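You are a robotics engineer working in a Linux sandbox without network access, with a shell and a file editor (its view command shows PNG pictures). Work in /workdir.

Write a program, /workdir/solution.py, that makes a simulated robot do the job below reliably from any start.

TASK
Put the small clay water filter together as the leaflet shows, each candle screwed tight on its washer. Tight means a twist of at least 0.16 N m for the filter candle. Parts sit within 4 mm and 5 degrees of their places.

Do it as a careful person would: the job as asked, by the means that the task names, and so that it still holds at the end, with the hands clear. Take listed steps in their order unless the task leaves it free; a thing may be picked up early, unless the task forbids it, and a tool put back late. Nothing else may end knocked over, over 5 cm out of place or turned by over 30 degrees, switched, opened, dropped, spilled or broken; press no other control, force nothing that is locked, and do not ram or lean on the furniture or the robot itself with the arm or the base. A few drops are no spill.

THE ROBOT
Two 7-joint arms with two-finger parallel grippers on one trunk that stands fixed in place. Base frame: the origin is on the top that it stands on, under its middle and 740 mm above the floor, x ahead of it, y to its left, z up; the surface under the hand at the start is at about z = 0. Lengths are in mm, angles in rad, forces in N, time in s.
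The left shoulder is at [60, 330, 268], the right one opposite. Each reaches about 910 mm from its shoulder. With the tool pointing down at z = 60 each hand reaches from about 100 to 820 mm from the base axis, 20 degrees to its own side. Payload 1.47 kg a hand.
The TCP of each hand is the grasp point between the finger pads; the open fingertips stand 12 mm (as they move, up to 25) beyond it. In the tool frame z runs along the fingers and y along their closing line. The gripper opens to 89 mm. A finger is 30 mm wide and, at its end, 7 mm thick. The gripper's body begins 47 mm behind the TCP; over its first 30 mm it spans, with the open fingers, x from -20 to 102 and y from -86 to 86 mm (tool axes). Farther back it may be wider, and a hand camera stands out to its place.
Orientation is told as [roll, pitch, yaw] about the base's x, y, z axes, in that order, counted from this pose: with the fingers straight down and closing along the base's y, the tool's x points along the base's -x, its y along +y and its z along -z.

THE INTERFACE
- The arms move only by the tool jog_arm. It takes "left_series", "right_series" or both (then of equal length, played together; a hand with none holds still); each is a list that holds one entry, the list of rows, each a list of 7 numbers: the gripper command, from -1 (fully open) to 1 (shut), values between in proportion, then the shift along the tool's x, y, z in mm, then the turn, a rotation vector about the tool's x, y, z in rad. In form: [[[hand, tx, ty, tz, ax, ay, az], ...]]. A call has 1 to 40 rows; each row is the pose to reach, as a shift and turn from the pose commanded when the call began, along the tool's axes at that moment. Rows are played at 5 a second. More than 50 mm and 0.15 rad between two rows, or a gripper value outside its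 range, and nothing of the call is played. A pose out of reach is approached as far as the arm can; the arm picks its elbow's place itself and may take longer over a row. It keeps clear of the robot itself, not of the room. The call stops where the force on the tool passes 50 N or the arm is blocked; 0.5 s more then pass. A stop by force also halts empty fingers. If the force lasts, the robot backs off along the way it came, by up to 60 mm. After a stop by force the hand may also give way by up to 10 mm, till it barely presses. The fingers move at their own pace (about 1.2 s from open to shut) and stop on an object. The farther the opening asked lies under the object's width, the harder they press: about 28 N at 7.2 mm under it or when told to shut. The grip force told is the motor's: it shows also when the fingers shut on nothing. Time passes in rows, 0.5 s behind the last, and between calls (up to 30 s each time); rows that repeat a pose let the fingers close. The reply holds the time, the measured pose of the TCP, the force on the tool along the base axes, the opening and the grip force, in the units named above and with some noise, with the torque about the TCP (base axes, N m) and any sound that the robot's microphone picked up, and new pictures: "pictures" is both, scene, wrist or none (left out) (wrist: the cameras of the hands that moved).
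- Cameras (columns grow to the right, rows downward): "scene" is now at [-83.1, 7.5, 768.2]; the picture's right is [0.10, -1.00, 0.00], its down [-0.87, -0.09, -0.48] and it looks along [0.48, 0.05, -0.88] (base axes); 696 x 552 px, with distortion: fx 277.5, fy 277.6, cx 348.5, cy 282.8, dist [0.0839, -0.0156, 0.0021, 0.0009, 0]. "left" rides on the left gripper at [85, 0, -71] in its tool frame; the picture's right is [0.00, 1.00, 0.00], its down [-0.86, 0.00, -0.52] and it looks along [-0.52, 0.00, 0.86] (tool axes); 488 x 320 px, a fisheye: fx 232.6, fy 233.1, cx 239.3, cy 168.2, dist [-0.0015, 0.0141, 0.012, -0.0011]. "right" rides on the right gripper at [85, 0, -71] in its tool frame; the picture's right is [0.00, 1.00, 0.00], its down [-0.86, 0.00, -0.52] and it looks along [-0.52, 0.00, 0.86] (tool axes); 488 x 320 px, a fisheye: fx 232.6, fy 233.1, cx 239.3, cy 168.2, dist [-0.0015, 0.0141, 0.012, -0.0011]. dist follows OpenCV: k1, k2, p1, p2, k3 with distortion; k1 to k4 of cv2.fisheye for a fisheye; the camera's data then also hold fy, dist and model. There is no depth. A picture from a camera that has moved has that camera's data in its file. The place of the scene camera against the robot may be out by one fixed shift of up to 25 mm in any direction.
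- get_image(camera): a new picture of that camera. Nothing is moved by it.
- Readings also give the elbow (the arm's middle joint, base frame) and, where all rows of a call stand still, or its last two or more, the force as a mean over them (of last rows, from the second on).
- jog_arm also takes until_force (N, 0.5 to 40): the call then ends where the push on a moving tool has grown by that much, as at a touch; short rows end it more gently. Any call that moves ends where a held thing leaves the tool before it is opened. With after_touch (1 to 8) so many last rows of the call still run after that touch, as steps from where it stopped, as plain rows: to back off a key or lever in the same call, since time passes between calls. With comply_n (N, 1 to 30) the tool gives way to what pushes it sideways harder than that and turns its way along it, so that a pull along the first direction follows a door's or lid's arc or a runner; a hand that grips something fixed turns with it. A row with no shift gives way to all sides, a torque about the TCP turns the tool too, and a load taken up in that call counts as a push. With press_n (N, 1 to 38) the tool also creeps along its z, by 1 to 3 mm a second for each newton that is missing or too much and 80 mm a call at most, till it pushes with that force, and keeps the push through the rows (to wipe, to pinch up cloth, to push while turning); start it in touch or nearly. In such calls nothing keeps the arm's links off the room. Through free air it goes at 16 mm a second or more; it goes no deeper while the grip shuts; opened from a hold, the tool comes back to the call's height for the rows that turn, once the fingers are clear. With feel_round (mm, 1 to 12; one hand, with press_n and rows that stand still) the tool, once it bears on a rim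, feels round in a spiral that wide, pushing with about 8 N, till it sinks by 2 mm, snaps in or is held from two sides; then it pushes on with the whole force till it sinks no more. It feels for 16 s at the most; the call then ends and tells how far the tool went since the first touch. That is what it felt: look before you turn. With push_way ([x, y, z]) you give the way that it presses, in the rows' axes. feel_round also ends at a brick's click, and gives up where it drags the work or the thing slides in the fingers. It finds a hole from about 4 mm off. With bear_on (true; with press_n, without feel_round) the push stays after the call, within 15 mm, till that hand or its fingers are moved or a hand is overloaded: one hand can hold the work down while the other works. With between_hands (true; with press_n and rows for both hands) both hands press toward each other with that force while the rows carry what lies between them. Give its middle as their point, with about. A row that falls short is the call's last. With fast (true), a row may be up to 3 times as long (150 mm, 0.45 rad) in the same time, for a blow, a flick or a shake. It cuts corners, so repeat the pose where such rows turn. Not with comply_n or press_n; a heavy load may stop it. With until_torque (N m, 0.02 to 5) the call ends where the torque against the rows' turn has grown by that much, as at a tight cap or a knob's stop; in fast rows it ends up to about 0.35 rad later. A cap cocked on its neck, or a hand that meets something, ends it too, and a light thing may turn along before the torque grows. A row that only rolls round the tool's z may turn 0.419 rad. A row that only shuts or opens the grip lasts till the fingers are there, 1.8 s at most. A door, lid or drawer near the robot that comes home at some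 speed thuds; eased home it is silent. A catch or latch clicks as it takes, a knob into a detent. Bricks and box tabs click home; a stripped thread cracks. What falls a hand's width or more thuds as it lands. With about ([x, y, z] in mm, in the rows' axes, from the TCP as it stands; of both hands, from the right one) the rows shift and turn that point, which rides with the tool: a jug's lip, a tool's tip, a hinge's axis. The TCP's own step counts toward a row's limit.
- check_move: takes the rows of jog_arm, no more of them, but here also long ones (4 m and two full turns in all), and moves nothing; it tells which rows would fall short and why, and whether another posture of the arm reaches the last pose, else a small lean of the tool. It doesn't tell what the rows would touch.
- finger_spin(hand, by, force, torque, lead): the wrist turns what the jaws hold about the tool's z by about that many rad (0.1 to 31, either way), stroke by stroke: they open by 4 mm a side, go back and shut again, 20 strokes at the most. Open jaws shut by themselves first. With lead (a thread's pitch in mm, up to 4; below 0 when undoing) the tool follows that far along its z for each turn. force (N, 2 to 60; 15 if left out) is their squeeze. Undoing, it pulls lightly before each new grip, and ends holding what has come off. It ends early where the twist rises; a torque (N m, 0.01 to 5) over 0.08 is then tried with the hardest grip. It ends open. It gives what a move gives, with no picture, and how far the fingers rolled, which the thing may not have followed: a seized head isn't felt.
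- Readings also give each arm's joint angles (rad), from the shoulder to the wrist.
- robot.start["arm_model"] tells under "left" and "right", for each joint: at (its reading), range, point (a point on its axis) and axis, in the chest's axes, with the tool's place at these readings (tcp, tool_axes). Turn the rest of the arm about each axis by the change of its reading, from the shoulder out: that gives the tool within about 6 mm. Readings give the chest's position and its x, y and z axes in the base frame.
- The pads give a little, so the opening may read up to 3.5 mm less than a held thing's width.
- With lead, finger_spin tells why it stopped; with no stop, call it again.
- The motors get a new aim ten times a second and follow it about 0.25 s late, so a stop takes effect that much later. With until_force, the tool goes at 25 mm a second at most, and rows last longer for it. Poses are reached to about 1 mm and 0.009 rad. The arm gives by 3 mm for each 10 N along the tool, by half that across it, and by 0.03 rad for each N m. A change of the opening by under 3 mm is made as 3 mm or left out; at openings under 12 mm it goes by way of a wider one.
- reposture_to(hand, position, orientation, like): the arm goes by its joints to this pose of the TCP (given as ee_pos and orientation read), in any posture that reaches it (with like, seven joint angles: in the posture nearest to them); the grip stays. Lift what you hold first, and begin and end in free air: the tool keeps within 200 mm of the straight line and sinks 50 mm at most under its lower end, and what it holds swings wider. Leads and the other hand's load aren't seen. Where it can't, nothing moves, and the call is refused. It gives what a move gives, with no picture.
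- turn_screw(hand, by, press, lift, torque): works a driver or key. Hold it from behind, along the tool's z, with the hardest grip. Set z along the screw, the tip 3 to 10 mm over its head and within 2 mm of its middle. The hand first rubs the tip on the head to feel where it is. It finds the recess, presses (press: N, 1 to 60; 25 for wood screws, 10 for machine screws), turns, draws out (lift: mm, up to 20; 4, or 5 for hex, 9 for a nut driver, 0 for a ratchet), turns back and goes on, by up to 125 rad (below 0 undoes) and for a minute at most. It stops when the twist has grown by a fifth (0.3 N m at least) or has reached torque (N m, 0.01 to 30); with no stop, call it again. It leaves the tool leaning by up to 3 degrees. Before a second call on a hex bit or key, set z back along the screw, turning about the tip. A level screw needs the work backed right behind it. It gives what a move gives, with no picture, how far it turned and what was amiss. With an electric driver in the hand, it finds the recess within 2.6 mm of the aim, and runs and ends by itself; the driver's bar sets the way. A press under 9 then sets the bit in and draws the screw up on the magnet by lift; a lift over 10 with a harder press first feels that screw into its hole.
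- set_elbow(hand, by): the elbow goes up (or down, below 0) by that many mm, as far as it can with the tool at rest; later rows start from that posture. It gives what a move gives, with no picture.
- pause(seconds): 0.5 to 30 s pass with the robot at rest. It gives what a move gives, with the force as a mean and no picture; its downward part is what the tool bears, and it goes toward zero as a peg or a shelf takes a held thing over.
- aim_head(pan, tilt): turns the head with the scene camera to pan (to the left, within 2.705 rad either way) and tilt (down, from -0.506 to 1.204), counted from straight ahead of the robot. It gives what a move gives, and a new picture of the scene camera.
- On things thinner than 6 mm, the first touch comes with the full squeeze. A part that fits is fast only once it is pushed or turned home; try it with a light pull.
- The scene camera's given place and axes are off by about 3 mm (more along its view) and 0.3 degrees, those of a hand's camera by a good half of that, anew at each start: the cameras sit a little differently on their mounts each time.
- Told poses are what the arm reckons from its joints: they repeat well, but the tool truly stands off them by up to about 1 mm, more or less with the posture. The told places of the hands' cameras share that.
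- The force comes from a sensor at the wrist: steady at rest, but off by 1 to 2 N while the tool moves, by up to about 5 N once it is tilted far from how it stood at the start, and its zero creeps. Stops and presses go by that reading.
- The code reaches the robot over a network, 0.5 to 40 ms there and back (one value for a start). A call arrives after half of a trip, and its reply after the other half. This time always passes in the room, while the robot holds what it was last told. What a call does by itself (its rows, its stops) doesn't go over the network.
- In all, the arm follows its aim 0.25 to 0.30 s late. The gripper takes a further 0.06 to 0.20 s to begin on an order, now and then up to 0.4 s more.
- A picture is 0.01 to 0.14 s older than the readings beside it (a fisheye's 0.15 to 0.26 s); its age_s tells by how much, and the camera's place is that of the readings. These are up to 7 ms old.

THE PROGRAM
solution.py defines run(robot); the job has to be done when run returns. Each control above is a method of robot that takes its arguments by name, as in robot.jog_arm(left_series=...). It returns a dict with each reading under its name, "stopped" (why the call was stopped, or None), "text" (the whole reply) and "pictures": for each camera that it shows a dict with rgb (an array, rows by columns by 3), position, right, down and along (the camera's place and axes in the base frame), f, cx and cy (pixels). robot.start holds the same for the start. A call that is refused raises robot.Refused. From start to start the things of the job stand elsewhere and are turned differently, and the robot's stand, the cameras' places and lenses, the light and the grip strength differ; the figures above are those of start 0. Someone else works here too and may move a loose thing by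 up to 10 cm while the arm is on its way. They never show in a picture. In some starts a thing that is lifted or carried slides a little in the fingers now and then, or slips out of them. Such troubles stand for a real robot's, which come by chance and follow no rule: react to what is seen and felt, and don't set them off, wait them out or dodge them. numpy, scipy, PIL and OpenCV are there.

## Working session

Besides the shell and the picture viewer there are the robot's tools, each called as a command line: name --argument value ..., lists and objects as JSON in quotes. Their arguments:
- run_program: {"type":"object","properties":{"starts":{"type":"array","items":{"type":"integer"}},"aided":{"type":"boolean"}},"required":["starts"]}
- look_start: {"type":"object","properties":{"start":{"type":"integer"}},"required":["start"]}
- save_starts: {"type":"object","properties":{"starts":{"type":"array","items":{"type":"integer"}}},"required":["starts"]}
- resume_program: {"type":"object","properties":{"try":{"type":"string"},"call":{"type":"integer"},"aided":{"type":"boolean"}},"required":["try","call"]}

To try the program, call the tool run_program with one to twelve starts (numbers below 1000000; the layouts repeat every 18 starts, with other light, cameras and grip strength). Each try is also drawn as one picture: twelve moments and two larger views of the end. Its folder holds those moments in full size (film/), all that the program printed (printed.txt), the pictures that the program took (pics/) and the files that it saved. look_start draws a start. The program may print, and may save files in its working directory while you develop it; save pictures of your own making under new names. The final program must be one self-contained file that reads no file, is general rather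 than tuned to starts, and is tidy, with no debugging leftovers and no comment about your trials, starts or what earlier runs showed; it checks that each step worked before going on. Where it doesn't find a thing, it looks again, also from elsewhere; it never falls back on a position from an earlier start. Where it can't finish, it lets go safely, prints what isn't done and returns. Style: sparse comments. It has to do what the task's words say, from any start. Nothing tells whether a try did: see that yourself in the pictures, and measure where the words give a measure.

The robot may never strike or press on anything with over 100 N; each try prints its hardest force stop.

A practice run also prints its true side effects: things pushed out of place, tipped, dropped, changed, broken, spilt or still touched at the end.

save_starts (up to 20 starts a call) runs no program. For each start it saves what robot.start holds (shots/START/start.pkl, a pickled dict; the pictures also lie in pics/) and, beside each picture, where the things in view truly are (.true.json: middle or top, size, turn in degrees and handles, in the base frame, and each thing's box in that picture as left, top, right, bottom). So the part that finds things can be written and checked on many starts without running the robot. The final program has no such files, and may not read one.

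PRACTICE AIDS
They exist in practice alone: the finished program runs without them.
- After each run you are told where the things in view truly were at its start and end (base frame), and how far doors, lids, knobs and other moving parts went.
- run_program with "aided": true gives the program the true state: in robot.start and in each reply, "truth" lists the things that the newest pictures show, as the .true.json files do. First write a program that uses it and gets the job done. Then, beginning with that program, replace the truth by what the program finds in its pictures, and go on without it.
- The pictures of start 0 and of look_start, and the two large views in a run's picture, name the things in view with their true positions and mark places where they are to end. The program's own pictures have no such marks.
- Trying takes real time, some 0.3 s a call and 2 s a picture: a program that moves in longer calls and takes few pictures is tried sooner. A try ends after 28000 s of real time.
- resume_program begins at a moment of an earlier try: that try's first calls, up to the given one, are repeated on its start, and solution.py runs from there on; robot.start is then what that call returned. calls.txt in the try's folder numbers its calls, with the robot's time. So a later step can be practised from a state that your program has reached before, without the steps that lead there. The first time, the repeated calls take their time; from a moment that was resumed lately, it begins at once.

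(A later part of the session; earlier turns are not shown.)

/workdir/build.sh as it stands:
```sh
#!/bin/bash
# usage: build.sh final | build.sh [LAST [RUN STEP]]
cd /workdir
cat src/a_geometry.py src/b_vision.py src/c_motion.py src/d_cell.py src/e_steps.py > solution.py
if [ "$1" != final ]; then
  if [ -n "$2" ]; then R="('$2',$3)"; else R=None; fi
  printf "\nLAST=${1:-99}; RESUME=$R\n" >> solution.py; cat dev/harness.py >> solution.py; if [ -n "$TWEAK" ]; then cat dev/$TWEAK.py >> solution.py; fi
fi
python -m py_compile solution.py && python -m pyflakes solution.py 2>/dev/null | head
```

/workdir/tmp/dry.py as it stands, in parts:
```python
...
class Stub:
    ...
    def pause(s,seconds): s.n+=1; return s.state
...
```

run_program --starts '[436,437,438,439,440,441,442,443,444,445,446,447]' --aided false

```text
start 436: the program ran to its end; ended at 979 s after 580 calls; force stops 0; side effects: none; picture: runs/063_start436/film.png
truly, at the start (base frame, mm): candle plate middle [117.0, -145.0, 27.0], turned 45.0 degrees; rubber washer middle [197.0, -327.0, 21.0], turned 45.0 degrees; rubber washer middle [236.0, -287.0, 21.0], turned 45.0 degrees; rubber washer middle [276.0, -247.0, 21.0], turned 45.0 degrees; sealing ring middle [325.0, -134.0, 23.0], turned 45.0 degrees; upper clay pot middle [660.0, 408.0, 71.0], turned -47.0 degrees; clay lid middle [587.0, 127.0, 35.0], turned 45.0 degrees; filter candle middle [797.0, 211.0, 34.0], turned 33.0 degrees; filter candle middle [765.0, 277.0, 34.0], turned 117.0 degrees; filter candle middle [457.0, 199.0, 34.0], turned -123.0 degrees; filter leaflet middle [417.0, 445.0, 133.0], turned 45.0 degrees; yellow t-shirt middle [324.0, 660.0, 32.0], its own corners (two of the hem, then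 the upper outer ends) [[383.0, 607.0, 1.0], [326.0, 653.0, 1.0], [358.0, 765.0, 1.0], [308.0, 567.0, 1.0]], the middle of its top edge [280.0, 736.0, 5.0], 20% lying open
truly, at the end (base frame, mm): candle plate middle [372.0, 82.0, 164.0], turned -75.0 degrees; upper clay pot middle [373.0, 82.0, 225.0], turned -166.0 degrees; clay lid middle [372.0, 81.0, 299.0], turned 75.0 degrees; filter leaflet middle [417.0, 445.0, 133.0], turned 45.0 degrees
The filter is put together.

start 437: the program ran to its end; ended at 1015 s after 601 calls; force stops 0; side effects: none; picture: runs/063_start437/film.png
truly, at the start (base frame, mm): candle plate middle [117.0, -145.0, 27.0], turned 45.0 degrees; rubber washer middle [197.0, -327.0, 21.0], turned 45.0 degrees; rubber washer middle [236.0, -287.0, 21.0], turned 45.0 degrees; rubber washer middle [276.0, -247.0, 21.0], turned 45.0 degrees; sealing ring middle [325.0, -134.0, 23.0], turned 45.0 degrees; upper clay pot middle [598.0, 336.0, 71.0], turned 45.0 degrees; clay lid middle [587.0, 127.0, 35.0], turned 45.0 degrees; filter candle middle [709.0, 238.0, 34.0], turned 170.0 degrees; filter candle middle [879.0, 347.0, 22.0], turned -106.0 degrees; filter candle middle [414.0, 248.0, 34.0], turned -43.0 degrees; lower clay pot middle [393.0, 59.0, 85.0], turned 45.0 degrees; filter board middle [407.0, 46.0, 10.0], turned 45.0 degrees; filter leaflet middle [423.0, 462.0, 133.0], turned 43.0 degrees
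truly, at the end (base frame, mm): candle plate middle [372.0, 82.0, 164.0], turned -75.0 degrees; upper clay pot middle [372.0, 82.0, 225.0], turned 15.0 degrees; clay lid middle [372.0, 81.0, 299.0], turned -40.0 degrees; filter leaflet middle [423.0, 462.0, 133.0], turned 43.0 degrees
the grasp missed the washer; trying again
the ring slipped out of the hand; trying again
The filter is put together.

start 438: the program ran to its end; ended at 1012 s after 576 calls; force stops 0; side effects: none; picture: runs/063_start438/film.png
truly, at the start (base frame, mm): candle plate middle [117.0, -145.0, 27.0], turned 45.0 degrees; rubber washer middle [197.0, -327.0, 21.0], turned 45.0 degrees; rubber washer middle [236.0, -287.0, 21.0], turned 45.0 degrees; rubber washer middle [276.0, -247.0, 21.0], turned 45.0 degrees; sealing ring middle [325.0, -134.0, 23.0], turned 45.0 degrees; upper clay pot middle [728.0, 390.0, 68.0], turned -132.0 degrees; clay lid middle [587.0, 127.0, 35.0], turned 45.0 degrees; filter candle middle [687.0, 220.0, 34.0], turned 144.0 degrees; filter candle middle [740.0, 171.0, 34.0], turned -47.0 degrees; filter candle middle [201.0, 61.0, 34.0], turned 173.0 degrees; lower clay pot middle [393.0, 59.0, 85.0], turned 45.0 degrees; filter board middle [407.0, 46.0, 10.0], turned 45.0 degrees; filter leaflet middle [417.0, 445.0, 133.0], turned 45.0 degrees
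truly, at the end (base frame, mm): candle plate middle [371.0, 81.0, 164.0], turned -74.0 degrees; upper clay pot middle [371.0, 82.0, 225.0], turned 3.0 degrees; clay lid middle [373.0, 81.0, 299.0], turned 75.0 degrees; filter leaflet middle [417.0, 445.0, 133.0], turned 45.0 degrees
The filter is put together.

start 439: the program ran to its end; ended at 1052 s after 617 calls; force stops 0; side effects: none; picture: runs/063_start439/film.png
truly, at the start (base frame, mm): candle plate middle [117.0, -145.0, 27.0], turned 45.0 degrees; rubber washer middle [197.0, -327.0, 21.0], turned 45.0 degrees; rubber washer middle [236.0, -287.0, 21.0], turned 45.0 degrees; rubber washer middle [276.0, -247.0, 21.0], turned 45.0 degrees; sealing ring middle [325.0, -134.0, 23.0], turned 45.0 degrees; upper clay pot middle [677.0, 377.0, 71.0], turned -138.0 degrees; clay lid middle [587.0, 127.0, 35.0], turned 45.0 degrees; filter candle middle [832.0, 305.0, 22.0], turned -89.0 degrees; filter candle middle [732.0, 202.0, 34.0], turned -132.0 degrees; filter candle middle [505.0, 246.0, 34.0], turned 27.0 degrees; filter leaflet middle [411.0, 445.0, 133.0], turned 45.0 degrees; yellow t-shirt middle [324.0, 660.0, 32.0], its own corners (two of the hem, then the upper outer ends) [[383.0, 607.0, 1.0], [326.0, 653.0, 1.0], [358.0, 765.0, 1.0], [308.0, 567.0, 1.0]], the middle of its top edge [280.0, 736.0, 5.0], 20% lying open
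truly, at the end (base frame, mm): candle plate middle [372.0, 82.0, 164.0], turned -75.0 degrees; upper clay pot middle [372.0, 82.0, 225.0], turned 28.0 degrees; clay lid middle [372.0, 82.0, 299.0], turned 75.0 degrees; filter leaflet middle [411.0, 445.0, 133.0], turned 45.0 degrees
The filter is put together.

start 440: the program ran to its end; ended at 970 s after 561 calls; force stops 0; side effects: none; picture: runs/063_start440/film.png
truly, at the start (base frame, mm): candle plate middle [435.0, -170.0, 27.0], turned 90.0 degrees; rubber washer middle [620.0, -242.0, 21.0], turned 90.0 degrees; rubber washer middle [620.0, -186.0, 21.0], turned 90.0 degrees; rubber washer middle [620.0, -130.0, 21.0], turned 90.0 degrees; sealing ring middle [575.0, -15.0, 23.0], turned 90.0 degrees; upper clay pot middle [435.0, 510.0, 71.0], turned 90.0 degrees; clay lid middle [575.0, 355.0, 35.0], turned 90.0 degrees; filter candle middle [595.0, 536.0, 34.0], turned 41.0 degrees; filter candle middle [580.0, 721.0, 22.0], turned -40.0 degrees; filter candle middle [307.0, 167.0, 22.0], turned -11.0 degrees; lower clay pot middle [486.0, 170.0, 85.0], turned 90.0 degrees; filter leaflet middle [230.0, 460.0, 133.0], turned 90.0 degrees; filter board middle [505.0, 170.0, 10.0], turned 90.0 degrees
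truly, at the end (base frame, mm): candle plate middle [455.0, 170.0, 164.0], turned 92.0 degrees; upper clay pot middle [456.0, 170.0, 225.0], turned -30.0 degrees; clay lid middle [457.0, 170.0, 299.0], turned 105.0 degrees; filter leaflet middle [230.0, 460.0, 133.0], turned 90.0 degrees
The filter is put together.

start 441: the program ran to its end; ended at 977 s after 567 calls; force stops 0; side effects: none; picture: runs/063_start441/film.png
truly, at the start (base frame, mm): candle plate middle [117.0, -145.0, 27.0], turned 45.0 degrees; rubber washer middle [197.0, -327.0, 21.0], turned 45.0 degrees; rubber washer middle [236.0, -287.0, 21.0], turned 45.0 degrees; rubber washer middle [276.0, -247.0, 21.0], turned 45.0 degrees; sealing ring middle [325.0, -134.0, 23.0], turned 45.0 degrees; upper clay pot middle [598.0, 336.0, 71.0], turned 45.0 degrees; clay lid middle [587.0, 127.0, 35.0], turned 45.0 degrees; filter candle middle [848.0, 292.0, 22.0], turned -7.0 degrees; filter candle middle [742.0, 201.0, 34.0], turned 90.0 degrees; filter candle middle [464.0, 274.0, 34.0], turned 102.0 degrees; lower clay pot middle [393.0, 59.0, 85.0], turned 45.0 degrees; filter board middle [407.0, 46.0, 10.0], turned 45.0 degrees; filter leaflet middle [418.0, 457.0, 133.0], turned 44.0 degrees
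truly, at the end (base frame, mm): candle plate middle [372.0, 82.0, 164.0], turned -75.0 degrees; upper clay pot middle [371.0, 81.0, 225.0], turned 60.0 degrees; clay lid middle [372.0, 82.0, 299.0], turned 105.0 degrees; filter leaflet middle [418.0, 457.0, 133.0], turned 44.0 degrees
The filter is put together.

start 442: the program ran to its end; ended at 1064 s after 618 calls; force stops 0; side effects: none; picture: runs/063_start442/film.png
truly, at the start (base frame, mm): candle plate middle [375.0, -174.0, 27.0], turned 70.0 degrees; rubber washer middle [620.0, -242.0, 21.0], turned 90.0 degrees; rubber washer middle [620.0, -186.0, 21.0], turned 90.0 degrees; rubber washer middle [620.0, -130.0, 21.0], turned 90.0 degrees; sealing ring middle [575.0, -15.0, 23.0], turned 90.0 degrees; upper clay pot middle [435.0, 510.0, 71.0], turned 90.0 degrees; clay lid middle [575.0, 355.0, 35.0], turned 90.0 degrees; filter candle middle [648.0, 518.0, 34.0], turned -129.0 degrees; filter candle middle [558.0, 650.0, 27.0], turned 9.0 degrees; filter candle middle [432.0, 329.0, 34.0], turned 23.0 degrees; lower clay pot middle [486.0, 170.0, 85.0], turned 90.0 degrees; filter leaflet middle [222.0, 481.0, 133.0], turned 91.0 degrees; filter board middle [505.0, 170.0, 10.0], turned 90.0 degrees
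truly, at the end (base frame, mm): candle plate middle [456.0, 169.0, 164.0], turned 90.0 degrees; upper clay pot middle [456.0, 170.0, 225.0], turned 105.0 degrees; clay lid middle [456.0, 169.0, 299.0], turned 105.0 degrees; filter leaflet middle [222.0, 481.0, 133.0], turned 91.0 degrees
the washer slipped out of the hand; trying again
The filter is put together.

start 443: the program ran to its end; ended at 983 s after 567 calls; force stops 0; side effects: none; picture: runs/063_start443/film.png
truly, at the start (base frame, mm): candle plate middle [117.0, -145.0, 27.0], turned 45.0 degrees; rubber washer middle [197.0, -327.0, 21.0], turned 45.0 degrees; rubber washer middle [236.0, -287.0, 21.0], turned 45.0 degrees; rubber washer middle [276.0, -247.0, 21.0], turned 45.0 degrees; sealing ring middle [325.0, -134.0, 23.0], turned 45.0 degrees; upper clay pot middle [598.0, 336.0, 71.0], turned 45.0 degrees; clay lid middle [587.0, 127.0, 35.0], turned 45.0 degrees; filter candle middle [818.0, 237.0, 34.0], turned -85.0 degrees; filter candle middle [766.0, 359.0, 22.0], turned 31.0 degrees; filter candle middle [431.0, 226.0, 34.0], turned -146.0 degrees; lower clay pot middle [393.0, 59.0, 85.0], turned 45.0 degrees; filter leaflet middle [413.0, 446.0, 133.0], turned 44.0 degrees; filter board middle [407.0, 46.0, 10.0], turned 45.0 degrees
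truly, at the end (base frame, mm): candle plate middle [371.0, 81.0, 164.0], turned -75.0 degrees; upper clay pot middle [371.0, 81.0, 225.0], turned 30.0 degrees; clay lid middle [371.0, 80.0, 299.0], turned -45.0 degrees; filter leaflet middle [413.0, 446.0, 133.0], turned 44.0 degrees
The filter is put together.

start 444: the program ran to its end; ended at 1012 s after 591 calls; force stops 0; side effects: none; picture: runs/063_start444/film.png
truly, at the start (base frame, mm): candle plate middle [117.0, -145.0, 27.0], turned 45.0 degrees; rubber washer middle [197.0, -327.0, 21.0], turned 45.0 degrees; rubber washer middle [236.0, -287.0, 21.0], turned 45.0 degrees; rubber washer middle [276.0, -247.0, 21.0], turned 45.0 degrees; sealing ring middle [325.0, -134.0, 23.0], turned 45.0 degrees; upper clay pot middle [664.0, 333.0, 71.0], turned -124.0 degrees; clay lid middle [587.0, 127.0, 35.0], turned 45.0 degrees; filter candle middle [806.0, 217.0, 34.0], turned 21.0 degrees; filter candle middle [738.0, 154.0, 34.0], turned 18.0 degrees; filter candle middle [434.0, 212.0, 34.0], turned -36.0 degrees; lower clay pot middle [393.0, 59.0, 85.0], turned 45.0 degrees; filter board middle [407.0, 46.0, 10.0], turned 45.0 degrees; filter leaflet middle [441.0, 478.0, 133.0], turned 45.0 degrees
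truly, at the end (base frame, mm): candle plate middle [371.0, 82.0, 164.0], turned -76.0 degrees; upper clay pot middle [371.0, 82.0, 225.0], turned -95.0 degrees; clay lid middle [371.0, 82.0, 299.0], turned -45.0 degrees; filter leaflet middle [441.0, 478.0, 133.0], turned 45.0 degrees
The filter is put together.

start 445: the program ran to its end; ended at 1021 s after 607 calls; force stops 0; side effects: none; picture: runs/063_start445/film.png
truly, at the start (base frame, mm): candle plate middle [435.0, -170.0, 27.0], turned 90.0 degrees; rubber washer middle [620.0, -242.0, 21.0], turned 90.0 degrees; rubber washer middle [620.0, -186.0, 21.0], turned 90.0 degrees; rubber washer middle [620.0, -130.0, 21.0], turned 90.0 degrees; sealing ring middle [575.0, -15.0, 23.0], turned 90.0 degrees; upper clay pot middle [435.0, 510.0, 71.0], turned 90.0 degrees; clay lid middle [575.0, 355.0, 35.0], turned 90.0 degrees; filter candle middle [596.0, 601.0, 34.0], turned -53.0 degrees; filter candle middle [529.0, 637.0, 28.0], turned 176.0 degrees; filter candle middle [411.0, 304.0, 34.0], turned 14.0 degrees; lower clay pot middle [486.0, 170.0, 85.0], turned 90.0 degrees; filter leaflet middle [224.0, 455.0, 133.0], turned 89.0 degrees; filter board middle [505.0, 170.0, 10.0], turned 90.0 degrees
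truly, at the end (base frame, mm): candle plate middle [455.0, 170.0, 164.0], turned 90.0 degrees; upper clay pot middle [456.0, 171.0, 225.0], turned -30.0 degrees; clay lid middle [456.0, 170.0, 299.0], turned 105.0 degrees; filter leaflet middle [224.0, 455.0, 133.0], turned 89.0 degrees
The filter is put together.

start 446: the program ran to its end; ended at 1079 s after 632 calls; force stops 0; side effects: none; picture: runs/063_start446/film.png
truly, at the start (base frame, mm): candle plate middle [435.0, -170.0, 27.0], turned 90.0 degrees; rubber washer middle [620.0, -242.0, 21.0], turned 90.0 degrees; rubber washer middle [620.0, -186.0, 21.0], turned 90.0 degrees; rubber washer middle [620.0, -130.0, 21.0], turned 90.0 degrees; sealing ring middle [575.0, -15.0, 23.0], turned 90.0 degrees; upper clay pot middle [474.0, 562.0, 71.0], turned 160.0 degrees; clay lid middle [575.0, 355.0, 35.0], turned 90.0 degrees; filter candle middle [641.0, 742.0, 22.0], turned -74.0 degrees; filter candle middle [660.0, 478.0, 34.0], turned 179.0 degrees; filter candle middle [425.0, 383.0, 34.0], turned 144.0 degrees; lower clay pot middle [486.0, 170.0, 85.0], turned 90.0 degrees; filter leaflet middle [223.0, 445.0, 133.0], turned 89.0 degrees; filter board middle [505.0, 170.0, 10.0], turned 90.0 degrees
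truly, at the end (base frame, mm): candle plate middle [455.0, 169.0, 164.0], turned 90.0 degrees; upper clay pot middle [454.0, 170.0, 225.0], turned 24.0 degrees; clay lid middle [455.0, 170.0, 299.0], turned 105.0 degrees; filter leaflet middle [223.0, 445.0, 133.0], turned 90.0 degrees
The filter is put together.

start 447: the program ran to its end; ended at 1055 s after 622 calls; force stops 0; side effects: none; picture: runs/063_start447/film.png
truly, at the start (base frame, mm): candle plate middle [117.0, -145.0, 27.0], turned 45.0 degrees; rubber washer middle [197.0, -327.0, 21.0], turned 45.0 degrees; rubber washer middle [236.0, -287.0, 21.0], turned 45.0 degrees; rubber washer middle [276.0, -247.0, 21.0], turned 45.0 degrees; sealing ring middle [325.0, -134.0, 23.0], turned 45.0 degrees; upper clay pot middle [598.0, 336.0, 71.0], turned 45.0 degrees; clay lid middle [587.0, 127.0, 35.0], turned 45.0 degrees; filter candle middle [803.0, 256.0, 34.0], turned -169.0 degrees; filter candle middle [703.0, 258.0, 34.0], turned 132.0 degrees; filter candle middle [429.0, 217.0, 34.0], turned 131.0 degrees; lower clay pot middle [393.0, 59.0, 85.0], turned 45.0 degrees; filter board middle [407.0, 46.0, 10.0], turned 45.0 degrees
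truly, at the end (base frame, mm): candle plate middle [371.0, 82.0, 164.0], turned -75.0 degrees; upper clay pot middle [372.0, 81.0, 225.0], turned 165.0 degrees; clay lid middle [373.0, 81.0, 299.0], turned 75.0 degrees; filter leaflet middle [428.0, 466.0, 133.0], turned 45.0 degrees
The filter is put together.
```

```bash
cd /workdir && python tmp/inside.py 063 && python -c "
from PIL import Image
Image.open('tmp/v.png').resize((880,660)).save('tmp/v.png')"
```

```text
(no output)
```

View /workdir/tmp/v.png

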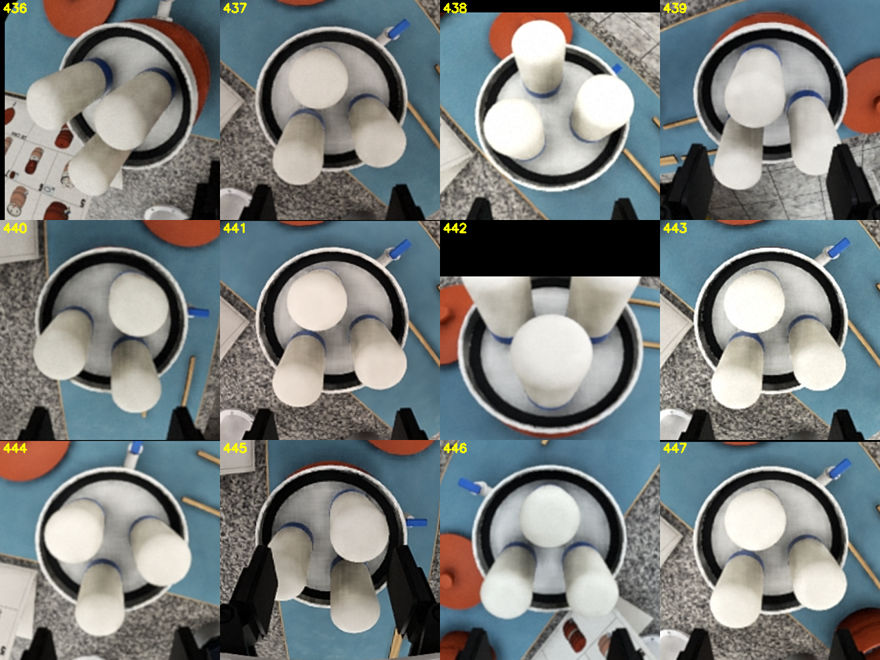

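run_program --starts '[448,449,450,451,452,453,454,455,456,457,458,459]' --aided false

```text
start 448: the program ran to its end; ended at 1039 s after 613 calls; force stops 0; side effects: none; picture: runs/064_start448/film.png
truly, at the start (base frame, mm): candle plate middle [385.0, -161.0, 27.0], turned -7.0 degrees; rubber washer middle [620.0, -242.0, 21.0], turned 90.0 degrees; rubber washer middle [620.0, -186.0, 21.0], turned 90.0 degrees; rubber washer middle [620.0, -130.0, 21.0], turned 90.0 degrees; sealing ring middle [575.0, -15.0, 23.0], turned 90.0 degrees; upper clay pot middle [435.0, 510.0, 71.0], turned 90.0 degrees; clay lid middle [575.0, 355.0, 35.0], turned 90.0 degrees; filter candle middle [628.0, 665.0, 22.0], turned -143.0 degrees; filter candle middle [569.0, 572.0, 34.0], turned -124.0 degrees; filter candle middle [423.0, 328.0, 34.0], turned -1.0 degrees; lower clay pot middle [486.0, 170.0, 85.0], turned 90.0 degrees; filter leaflet middle [230.0, 460.0, 133.0], turned 90.0 degrees; filter board middle [505.0, 170.0, 10.0], turned 90.0 degrees
truly, at the end (base frame, mm): candle plate middle [455.0, 169.0, 164.0], turned -30.0 degrees; upper clay pot middle [456.0, 169.0, 225.0], turned 0.0 degrees; clay lid middle [457.0, 168.0, 299.0], turned 105.0 degrees; filter leaflet middle [231.0, 460.0, 133.0], turned 90.0 degrees
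the grasp missed the candle; trying again
The filter is put together.

start 449: the program ran to its end; ended at 993 s after 588 calls; force stops 0; side effects: none; picture: runs/064_start449/film.png
truly, at the start (base frame, mm): candle plate middle [435.0, -170.0, 27.0], turned 90.0 degrees; rubber washer middle [620.0, -242.0, 21.0], turned 90.0 degrees; rubber washer middle [620.0, -186.0, 21.0], turned 90.0 degrees; rubber washer middle [620.0, -130.0, 21.0], turned 90.0 degrees; sealing ring middle [575.0, -15.0, 23.0], turned 90.0 degrees; upper clay pot middle [435.0, 510.0, 71.0], turned 90.0 degrees; clay lid middle [575.0, 355.0, 35.0], turned 90.0 degrees; filter candle middle [640.0, 565.0, 34.0], turned -136.0 degrees; filter candle middle [567.0, 608.0, 34.0], turned -49.0 degrees; filter candle middle [411.0, 314.0, 34.0], turned -31.0 degrees; lower clay pot middle [486.0, 170.0, 85.0], turned 90.0 degrees; filter leaflet middle [221.0, 441.0, 133.0], turned 91.0 degrees; filter board middle [505.0, 170.0, 10.0], turned 90.0 degrees
truly, at the end (base frame, mm): candle plate middle [455.0, 170.0, 164.0], turned 90.0 degrees; upper clay pot middle [455.0, 170.0, 225.0], turned 15.0 degrees; clay lid middle [456.0, 170.0, 299.0], turned 105.0 degrees; filter leaflet middle [221.0, 441.0, 133.0], turned 91.0 degrees
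The filter is put together.

start 450: the program ran to its end; ended at 940 s after 545 calls; force stops 0; side effects: none; picture: runs/064_start450/film.png
truly, at the start (base frame, mm): candle plate middle [117.0, -145.0, 27.0], turned 45.0 degrees; rubber washer middle [197.0, -327.0, 21.0], turned 45.0 degrees; rubber washer middle [236.0, -287.0, 21.0], turned 45.0 degrees; rubber washer middle [276.0, -247.0, 21.0], turned 45.0 degrees; sealing ring middle [325.0, -134.0, 23.0], turned 45.0 degrees; upper clay pot middle [597.0, 336.0, 71.0], turned 45.0 degrees; clay lid middle [587.0, 127.0, 35.0], turned 45.0 degrees; filter candle middle [771.0, 226.0, 34.0], turned 167.0 degrees; filter candle middle [714.0, 191.0, 58.0], turned 45.0 degrees; filter candle middle [434.0, 265.0, 34.0], turned 45.0 degrees; lower clay pot middle [393.0, 59.0, 85.0], turned 45.0 degrees; filter board middle [407.0, 46.0, 10.0], turned 45.0 degrees
truly, at the end (base frame, mm): candle plate middle [372.0, 82.0, 164.0], turned -75.0 degrees; upper clay pot middle [371.0, 82.0, 225.0], turned -15.0 degrees; clay lid middle [372.0, 81.0, 299.0], turned -41.0 degrees; filter leaflet middle [435.0, 484.0, 133.0], turned 44.0 degrees
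The filter is put together.

start 451: the program ran to its end; ended at 937 s after 544 calls; force stops 0; side effects: none; picture: runs/064_start451/film.png
truly, at the start (base frame, mm): candle plate middle [117.0, -145.0, 27.0], turned 45.0 degrees; rubber washer middle [197.0, -327.0, 21.0], turned 45.0 degrees; rubber washer middle [236.0, -287.0, 21.0], turned 45.0 degrees; rubber washer middle [276.0, -247.0, 21.0], turned 45.0 degrees; sealing ring middle [325.0, -134.0, 23.0], turned 45.0 degrees; upper clay pot middle [598.0, 336.0, 71.0], turned 45.0 degrees; clay lid middle [587.0, 127.0, 35.0], turned 45.0 degrees; filter candle middle [740.0, 291.0, 34.0], turned -76.0 degrees; filter candle middle [835.0, 286.0, 22.0], turned 50.0 degrees; filter candle middle [240.0, 22.0, 34.0], turned -107.0 degrees; lower clay pot middle [393.0, 59.0, 85.0], turned 45.0 degrees; filter board middle [407.0, 46.0, 10.0], turned 45.0 degrees; filter leaflet middle [421.0, 469.0, 133.0], turned 45.0 degrees
truly, at the end (base frame, mm): candle plate middle [372.0, 82.0, 164.0], turned -75.0 degrees; upper clay pot middle [372.0, 83.0, 225.0], turned -15.0 degrees; clay lid middle [372.0, 83.0, 299.0], turned -43.0 degrees; filter leaflet middle [421.0, 469.0, 133.0], turned 45.0 degrees
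The filter is put together.

start 452: the program ran to its end; ended at 954 s after 543 calls; force stops 0; side effects: none; picture: runs/064_start452/film.png
truly, at the start (base frame, mm): candle plate middle [435.0, -170.0, 27.0], turned 90.0 degrees; rubber washer middle [620.0, -242.0, 21.0], turned 90.0 degrees; rubber washer middle [620.0, -186.0, 21.0], turned 90.0 degrees; rubber washer middle [620.0, -130.0, 21.0], turned 90.0 degrees; sealing ring middle [575.0, -15.0, 23.0], turned 90.0 degrees; upper clay pot middle [485.0, 578.0, 71.0], turned -95.0 degrees; clay lid middle [575.0, 355.0, 35.0], turned 90.0 degrees; filter candle middle [615.0, 570.0, 58.0], turned 90.0 degrees; filter candle middle [653.0, 654.0, 27.0], turned 166.0 degrees; filter candle middle [273.0, 212.0, 23.0], turned 160.0 degrees; lower clay pot middle [486.0, 170.0, 85.0], turned 90.0 degrees; filter leaflet middle [230.0, 460.0, 133.0], turned 90.0 degrees; filter board middle [505.0, 170.0, 10.0], turned 90.0 degrees
truly, at the end (base frame, mm): candle plate middle [454.0, 169.0, 164.0], turned 90.0 degrees; upper clay pot middle [455.0, 169.0, 225.0], turned 145.0 degrees; clay lid middle [455.0, 170.0, 299.0], turned 105.0 degrees; filter leaflet middle [230.0, 460.0, 133.0], turned 90.0 degrees
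The filter is put together.

start 453: the program ran to its end; ended at 1008 s after 598 calls; force stops 0; side effects: none; picture: runs/064_start453/film.png
truly, at the start (base frame, mm): candle plate middle [117.0, -145.0, 27.0], turned 45.0 degrees; rubber washer middle [197.0, -327.0, 21.0], turned 45.0 degrees; rubber washer middle [236.0, -287.0, 21.0], turned 45.0 degrees; rubber washer middle [276.0, -247.0, 21.0], turned 45.0 degrees; sealing ring middle [325.0, -134.0, 23.0], turned 45.0 degrees; upper clay pot middle [598.0, 336.0, 71.0], turned 45.0 degrees; clay lid middle [587.0, 127.0, 35.0], turned 45.0 degrees; filter candle middle [748.0, 309.0, 34.0], turned -122.0 degrees; filter candle middle [707.0, 207.0, 34.0], turned 69.0 degrees; filter candle middle [480.0, 203.0, 34.0], turned -36.0 degrees; lower clay pot middle [393.0, 59.0, 85.0], turned 45.0 degrees; filter board middle [407.0, 46.0, 10.0], turned 45.0 degrees; filter leaflet middle [414.0, 448.0, 133.0], turned 44.0 degrees
truly, at the end (base frame, mm): candle plate middle [372.0, 83.0, 164.0], turned 45.0 degrees; upper clay pot middle [371.0, 82.0, 225.0], turned -120.0 degrees; clay lid middle [372.0, 82.0, 299.0], turned 72.0 degrees; filter leaflet middle [414.0, 448.0, 133.0], turned 44.0 degrees
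the plate slipped out of the hand; trying again
The filter is put together.

start 454: the program ran to its end; ended at 1003 s after 572 calls; force stops 0; side effects: none; picture: runs/064_start454/film.png
truly, at the start (base frame, mm): candle plate middle [117.0, -145.0, 27.0], turned 45.0 degrees; rubber washer middle [197.0, -327.0, 21.0], turned 45.0 degrees; rubber washer middle [236.0, -287.0, 21.0], turned 45.0 degrees; rubber washer middle [276.0, -247.0, 21.0], turned 45.0 degrees; sealing ring middle [325.0, -134.0, 23.0], turned 45.0 degrees; upper clay pot middle [660.0, 408.0, 71.0], turned -47.0 degrees; clay lid middle [587.0, 127.0, 35.0], turned 45.0 degrees; filter candle middle [797.0, 211.0, 34.0], turned 33.0 degrees; filter candle middle [765.0, 277.0, 34.0], turned 117.0 degrees; filter candle middle [457.0, 199.0, 34.0], turned -123.0 degrees; lower clay pot middle [393.0, 59.0, 85.0], turned 45.0 degrees; filter board middle [407.0, 46.0, 10.0], turned 45.0 degrees; filter leaflet middle [417.0, 445.0, 133.0], turned 45.0 degrees
truly, at the end (base frame, mm): candle plate middle [372.0, 82.0, 164.0], turned -74.0 degrees; upper clay pot middle [371.0, 82.0, 225.0], turned -76.0 degrees; clay lid middle [371.0, 81.0, 299.0], turned -45.0 degrees; filter leaflet middle [417.0, 445.0, 133.0], turned 45.0 degrees
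The filter is put together.

start 455: the program ran to its end; ended at 927 s after 549 calls; force stops 0; side effects: none; picture: runs/064_start455/film.png
truly, at the start (base frame, mm): candle plate middle [117.0, -145.0, 27.0], turned 45.0 degrees; rubber washer middle [197.0, -327.0, 21.0], turned 45.0 degrees; rubber washer middle [236.0, -287.0, 21.0], turned 45.0 degrees; rubber washer middle [276.0, -247.0, 21.0], turned 45.0 degrees; sealing ring middle [325.0, -134.0, 23.0], turned 45.0 degrees; upper clay pot middle [598.0, 336.0, 71.0], turned 45.0 degrees; clay lid middle [587.0, 127.0, 35.0], turned 45.0 degrees; filter candle middle [709.0, 238.0, 34.0], turned 170.0 degrees; filter candle middle [879.0, 347.0, 22.0], turned -106.0 degrees; filter candle middle [414.0, 248.0, 34.0], turned -43.0 degrees; filter leaflet middle [423.0, 462.0, 133.0], turned 43.0 degrees; yellow t-shirt middle [324.0, 660.0, 32.0], its own corners (two of the hem, then the upper outer ends) [[383.0, 607.0, 1.0], [326.0, 653.0, 1.0], [358.0, 765.0, 1.0], [308.0, 567.0, 1.0]], the middle of its top edge [280.0, 736.0, 5.0], 20% lying open; lower clay pot middle [393.0, 59.0, 85.0], turned 45.0 degrees; filter board middle [407.0, 46.0, 10.0], turned 45.0 degrees
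truly, at the end (base frame, mm): candle plate middle [372.0, 82.0, 164.0], turned -76.0 degrees; upper clay pot middle [371.0, 83.0, 225.0], turned 15.0 degrees; clay lid middle [372.0, 82.0, 299.0], turned -75.0 degrees; filter leaflet middle [423.0, 462.0, 133.0], turned 43.0 degrees
The filter is put together.

start 456: the program ran to its end; ended at 987 s after 564 calls; force stops 0; side effects: none; picture: runs/064_start456/film.png
truly, at the start (base frame, mm): candle plate middle [117.0, -145.0, 27.0], turned 45.0 degrees; rubber washer middle [197.0, -327.0, 21.0], turned 45.0 degrees; rubber washer middle [236.0, -287.0, 21.0], turned 45.0 degrees; rubber washer middle [276.0, -247.0, 21.0], turned 45.0 degrees; sealing ring middle [325.0, -134.0, 23.0], turned 45.0 degrees; upper clay pot middle [728.0, 390.0, 68.0], turned -132.0 degrees; clay lid middle [587.0, 127.0, 35.0], turned 45.0 degrees; filter candle middle [687.0, 220.0, 34.0], turned 144.0 degrees; filter candle middle [740.0, 171.0, 34.0], turned -47.0 degrees; filter candle middle [201.0, 61.0, 34.0], turned 173.0 degrees; lower clay pot middle [393.0, 59.0, 85.0], turned 45.0 degrees; filter board middle [407.0, 46.0, 10.0], turned 45.0 degrees; filter leaflet middle [417.0, 445.0, 133.0], turned 45.0 degrees
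truly, at the end (base frame, mm): candle plate middle [372.0, 82.0, 164.0], turned -75.0 degrees; upper clay pot middle [372.0, 82.0, 225.0], turned -87.0 degrees; clay lid middle [371.0, 81.0, 299.0], turned -45.0 degrees; filter leaflet middle [417.0, 445.0, 133.0], turned 45.0 degrees
The filter is put together.

start 457: the program ran to its end; ended at 969 s after 570 calls; force stops 0; side effects: none; picture: runs/064_start457/film.png
truly, at the start (base frame, mm): candle plate middle [117.0, -145.0, 27.0], turned 45.0 degrees; rubber washer middle [197.0, -327.0, 21.0], turned 45.0 degrees; rubber washer middle [236.0, -287.0, 21.0], turned 45.0 degrees; rubber washer middle [276.0, -247.0, 21.0], turned 45.0 degrees; sealing ring middle [325.0, -134.0, 23.0], turned 45.0 degrees; upper clay pot middle [677.0, 377.0, 71.0], turned -138.0 degrees; clay lid middle [587.0, 127.0, 35.0], turned 45.0 degrees; filter candle middle [832.0, 305.0, 22.0], turned -89.0 degrees; filter candle middle [732.0, 202.0, 34.0], turned -132.0 degrees; filter candle middle [505.0, 246.0, 34.0], turned 27.0 degrees; lower clay pot middle [393.0, 59.0, 85.0], turned 45.0 degrees; filter board middle [407.0, 46.0, 10.0], turned 45.0 degrees; filter leaflet middle [411.0, 445.0, 133.0], turned 45.0 degrees
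truly, at the end (base frame, mm): candle plate middle [372.0, 82.0, 164.0], turned -75.0 degrees; upper clay pot middle [371.0, 81.0, 225.0], turned 178.0 degrees; clay lid middle [371.0, 80.0, 299.0], turned -42.0 degrees; filter leaflet middle [411.0, 445.0, 133.0], turned 45.0 degrees
The filter is put together.

start 458: the program ran to its end; ended at 1020 s after 588 calls; force stops 0; side effects: none; picture: runs/064_start458/film.png
truly, at the start (base frame, mm): candle plate middle [435.0, -170.0, 27.0], turned 90.0 degrees; rubber washer middle [620.0, -242.0, 21.0], turned 90.0 degrees; rubber washer middle [620.0, -186.0, 21.0], turned 90.0 degrees; rubber washer middle [620.0, -130.0, 21.0], turned 90.0 degrees; sealing ring middle [575.0, -15.0, 23.0], turned 90.0 degrees; upper clay pot middle [435.0, 510.0, 71.0], turned 90.0 degrees; clay lid middle [575.0, 355.0, 35.0], turned 90.0 degrees; filter candle middle [595.0, 536.0, 34.0], turned 41.0 degrees; filter candle middle [580.0, 721.0, 22.0], turned -40.0 degrees; filter candle middle [307.0, 167.0, 22.0], turned -11.0 degrees; lower clay pot middle [486.0, 170.0, 85.0], turned 90.0 degrees; filter leaflet middle [230.0, 460.0, 133.0], turned 90.0 degrees; filter board middle [505.0, 170.0, 10.0], turned 90.0 degrees
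truly, at the end (base frame, mm): candle plate middle [455.0, 171.0, 164.0], turned 91.0 degrees; upper clay pot middle [456.0, 171.0, 225.0], turned 30.0 degrees; clay lid middle [457.0, 170.0, 299.0], turned 105.0 degrees; filter leaflet middle [230.0, 460.0, 133.0], turned 90.0 degrees
The filter is put together.

start 459: the program ran to its end; ended at 1278 s after 787 calls; force stops 0; side effects: none; picture: runs/064_start459/film.png
truly, at the start (base frame, mm): candle plate middle [117.0, -145.0, 27.0], turned 45.0 degrees; rubber washer middle [197.0, -327.0, 21.0], turned 45.0 degrees; rubber washer middle [236.0, -287.0, 21.0], turned 45.0 degrees; rubber washer middle [276.0, -247.0, 21.0], turned 45.0 degrees; sealing ring middle [325.0, -134.0, 23.0], turned 45.0 degrees; upper clay pot middle [598.0, 336.0, 71.0], turned 45.0 degrees; clay lid middle [587.0, 127.0, 35.0], turned 45.0 degrees; filter candle middle [848.0, 292.0, 22.0], turned -7.0 degrees; filter candle middle [742.0, 201.0, 34.0], turned 90.0 degrees; filter candle middle [464.0, 274.0, 34.0], turned 102.0 degrees; lower clay pot middle [393.0, 59.0, 85.0], turned 45.0 degrees; filter board middle [407.0, 46.0, 10.0], turned 45.0 degrees
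truly, at the end (base frame, mm): candle plate middle [372.0, 83.0, 164.0], turned -74.0 degrees; upper clay pot middle [372.0, 82.0, 225.0], turned 45.0 degrees; clay lid middle [372.0, 82.0, 299.0], turned -45.0 degrees; filter leaflet middle [418.0, 457.0, 133.0], turned 44.0 degrees
the hand met something on its way to the candle; trying again
the candle doesn't tighten; trying again
The filter is put together.
```

```bash
cd /workdir && python tmp/inside.py 064 && python -c "
from PIL import Image
Image.open('tmp/v.png').resize((880,660)).save('tmp/v.png')"; python - <<'E'
calls=[l.split() for l in open('runs/064_start459/calls.txt')]
s=''.join({'jog_arm':'j','pause':'p','get_image':'I','reposture_to':'r'}.get(c[3],'?') for c in calls)
for i in range(150,len(s),100): print(i+1,s[i:i+100])
E
```

```text
151 jjjjjjjjjjjjjjjjjjjjjjjjjjjjjjjjjjjjjjjpIrpIrjrrpIrpIjjjjrrpIrpIjjjjjpIrpIjrpIrpIjjjjrrrrrpIjrjjjjrr
251 rrpIrpIpjjppppjjjjjjjjjjjjjjjjjjjppjjppjjppjppjppjjjrjrpIrpIjjjjrrrpIjrjjjjrrrrpIrrpIpjjppppjjjjjjjj
351 jjjjjjjjjjjppjjppjjppjjppjjppjppjppjjjrrjrrpIrpIjjjrpIrpIrpIrpIrpIrpIrpIrpIjjjjrrrpIjrjjjjrrrpIrpIpj
451 jppppjjjjjjppjjppjjppjjppjppjjppjppjppjppjppjppjppjppjppjjppjppjjjjpjjjrrrpIrpIrpIrpIrrpIrpIrpIrrpIr
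551 pIrpIrpIrrpIrpIrpIrpIrrrpIrpIrpIrrrrpIrrpIrrrrpIrpIrpIrpIrpIrpIrpIpjrjjppppjjjjjjjjjjjjjjjjppjjppjjp
651 pjjppjppjppjjjrrpIrpIrpIrjjjjjrpIrpIrjrpIrpIjjjjrrrpIrpIjpIjjjrrrrpIrpIjrrpIrpIjjjjrpIrpIjjjjjjjjjrp
751 IrpIjrrpIrpIjjjjrrpIrpIjjjjrpIrpIrr
```

View /workdir/tmp/v.png

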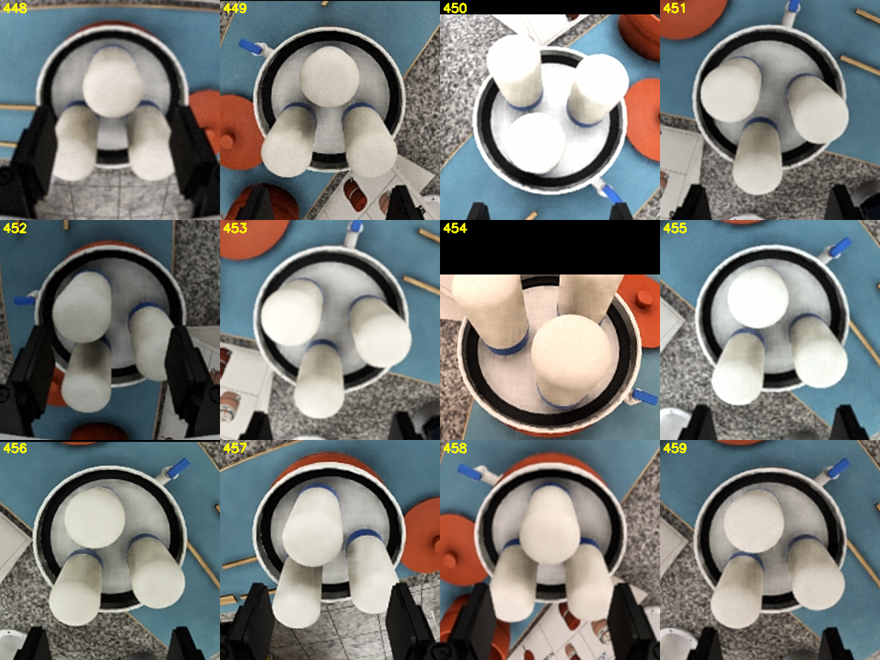

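```bash
cd /workdir && cat > solution.py <<'E'
def run(robot):
    for r in (robot.start, robot.pause(seconds=1.0), robot.pause(seconds=1.0)):
        print([(h, r[h + "_moment"], r[h + "_gripper_width"]) for h in ("left", "right")])
E
```

```text
(no output)
```

resume_program --try "064_start459" --call 660

```text
start 459: the program ran to its end; ended at 1103 s after 2 calls; force stops 0; side effects: filter candle0 is still touched; picture: runs/065_start459/film.png
truly, at the start (base frame, mm): candle plate middle [117.0, -145.0, 27.0], turned 45.0 degrees; rubber washer middle [197.0, -327.0, 21.0], turned 45.0 degrees; rubber washer middle [236.0, -287.0, 21.0], turned 45.0 degrees; rubber washer middle [276.0, -247.0, 21.0], turned 45.0 degrees; sealing ring middle [325.0, -134.0, 23.0], turned 45.0 degrees; upper clay pot middle [598.0, 336.0, 71.0], turned 45.0 degrees; clay lid middle [587.0, 127.0, 35.0], turned 45.0 degrees; filter candle middle [848.0, 292.0, 22.0], turned -7.0 degrees; filter candle middle [742.0, 201.0, 34.0], turned 90.0 degrees; filter candle middle [464.0, 274.0, 34.0], turned 102.0 degrees; lower clay pot middle [393.0, 59.0, 85.0], turned 45.0 degrees; filter board middle [407.0, 46.0, 10.0], turned 45.0 degrees
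truly, at the end (base frame, mm): candle plate middle [370.0, 80.0, 164.0], turned -70.0 degrees; rubber washer middle [338.0, 107.0, 163.0], turned 89.0 degrees; rubber washer middle [409.0, 94.0, 163.0], turned 75.0 degrees; rubber washer middle [363.0, 38.0, 163.0], turned 59.0 degrees; sealing ring middle [325.0, -134.0, 23.0], turned 45.0 degrees; upper clay pot middle [598.0, 336.0, 71.0], turned 45.0 degrees; clay lid middle [587.0, 127.0, 35.0], turned 45.0 degrees; filter candle middle [338.0, 107.0, 210.0], turned 177.0 degrees; filter candle middle [410.0, 94.0, 210.0], turned -168.0 degrees; filter candle middle [363.0, 39.0, 210.0], turned 4.0 degrees; lower clay pot middle [393.0, 60.0, 85.0], turned 45.0 degrees; filter board middle [407.0, 46.0, 10.0], turned 45.0 degrees; filter leaflet middle [418.0, 457.0, 133.0], turned 44.0 degrees
[('left', [-0.02, -0.08, 0.36], 44.0), ('right', [0.08, -0.04, -0.03], 56.0)]
[('left', [-0.04, -0.11, 0.29], 44.0), ('right', [0.08, -0.04, -0.02], 56.0)]
[('left', [0.03, -0.14, 0.2], 44.0), ('right', [0.07, 0.01, -0.03], 56.0)]
```

```bash
cd /workdir && ./build.sh final; cmp solution.py tmp/final_063.py && echo restored; cmp solution.py runs/064_start459/solution.py && echo "same as tested"; grep -n '#' solution.py | grep -v -- '-----' | cut -c1-170
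```

```text
restored
same as tested
112:# Bodies of revolution: (colour, [(height, inner radius, outer radius), ...]) for each section.
637:# Circles that should (or, with a negative weight, should not) show a colour: (colour, height, radius, weight).
688:    # The easel is open at its sides, so one end of a candle may lie under it.
1151:# Where the TCP goes on the thing; then openings: going in, asked for, expected, least while it is held, letting go.
1174:    # The washers' slat and the ring's sticks run along the board.
1186:    # The fingertips go this far past the candle's axis without touching what it lies on.
1303:    # ---- looking
1539:    # ---- handling
1694:        # If it bears too early at a second place as well, it hangs lower in the fingers than it seems to.
1845:    # ---- plate
1877:    # ---- washers
1930:            # The camera is unsure of how far off the load is; the height at which it bore on the stud settles that.
1936:    # ---- candles
2070:            # It is turned clockwise only, the way that keeps the candle tight.
2085:    # ---- sealing ring
2118:        # The fingers don't fit between the candles and the rim, so the ring is let go with their tips just over the rim.
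2163:    # ---- upper pot and lid
```

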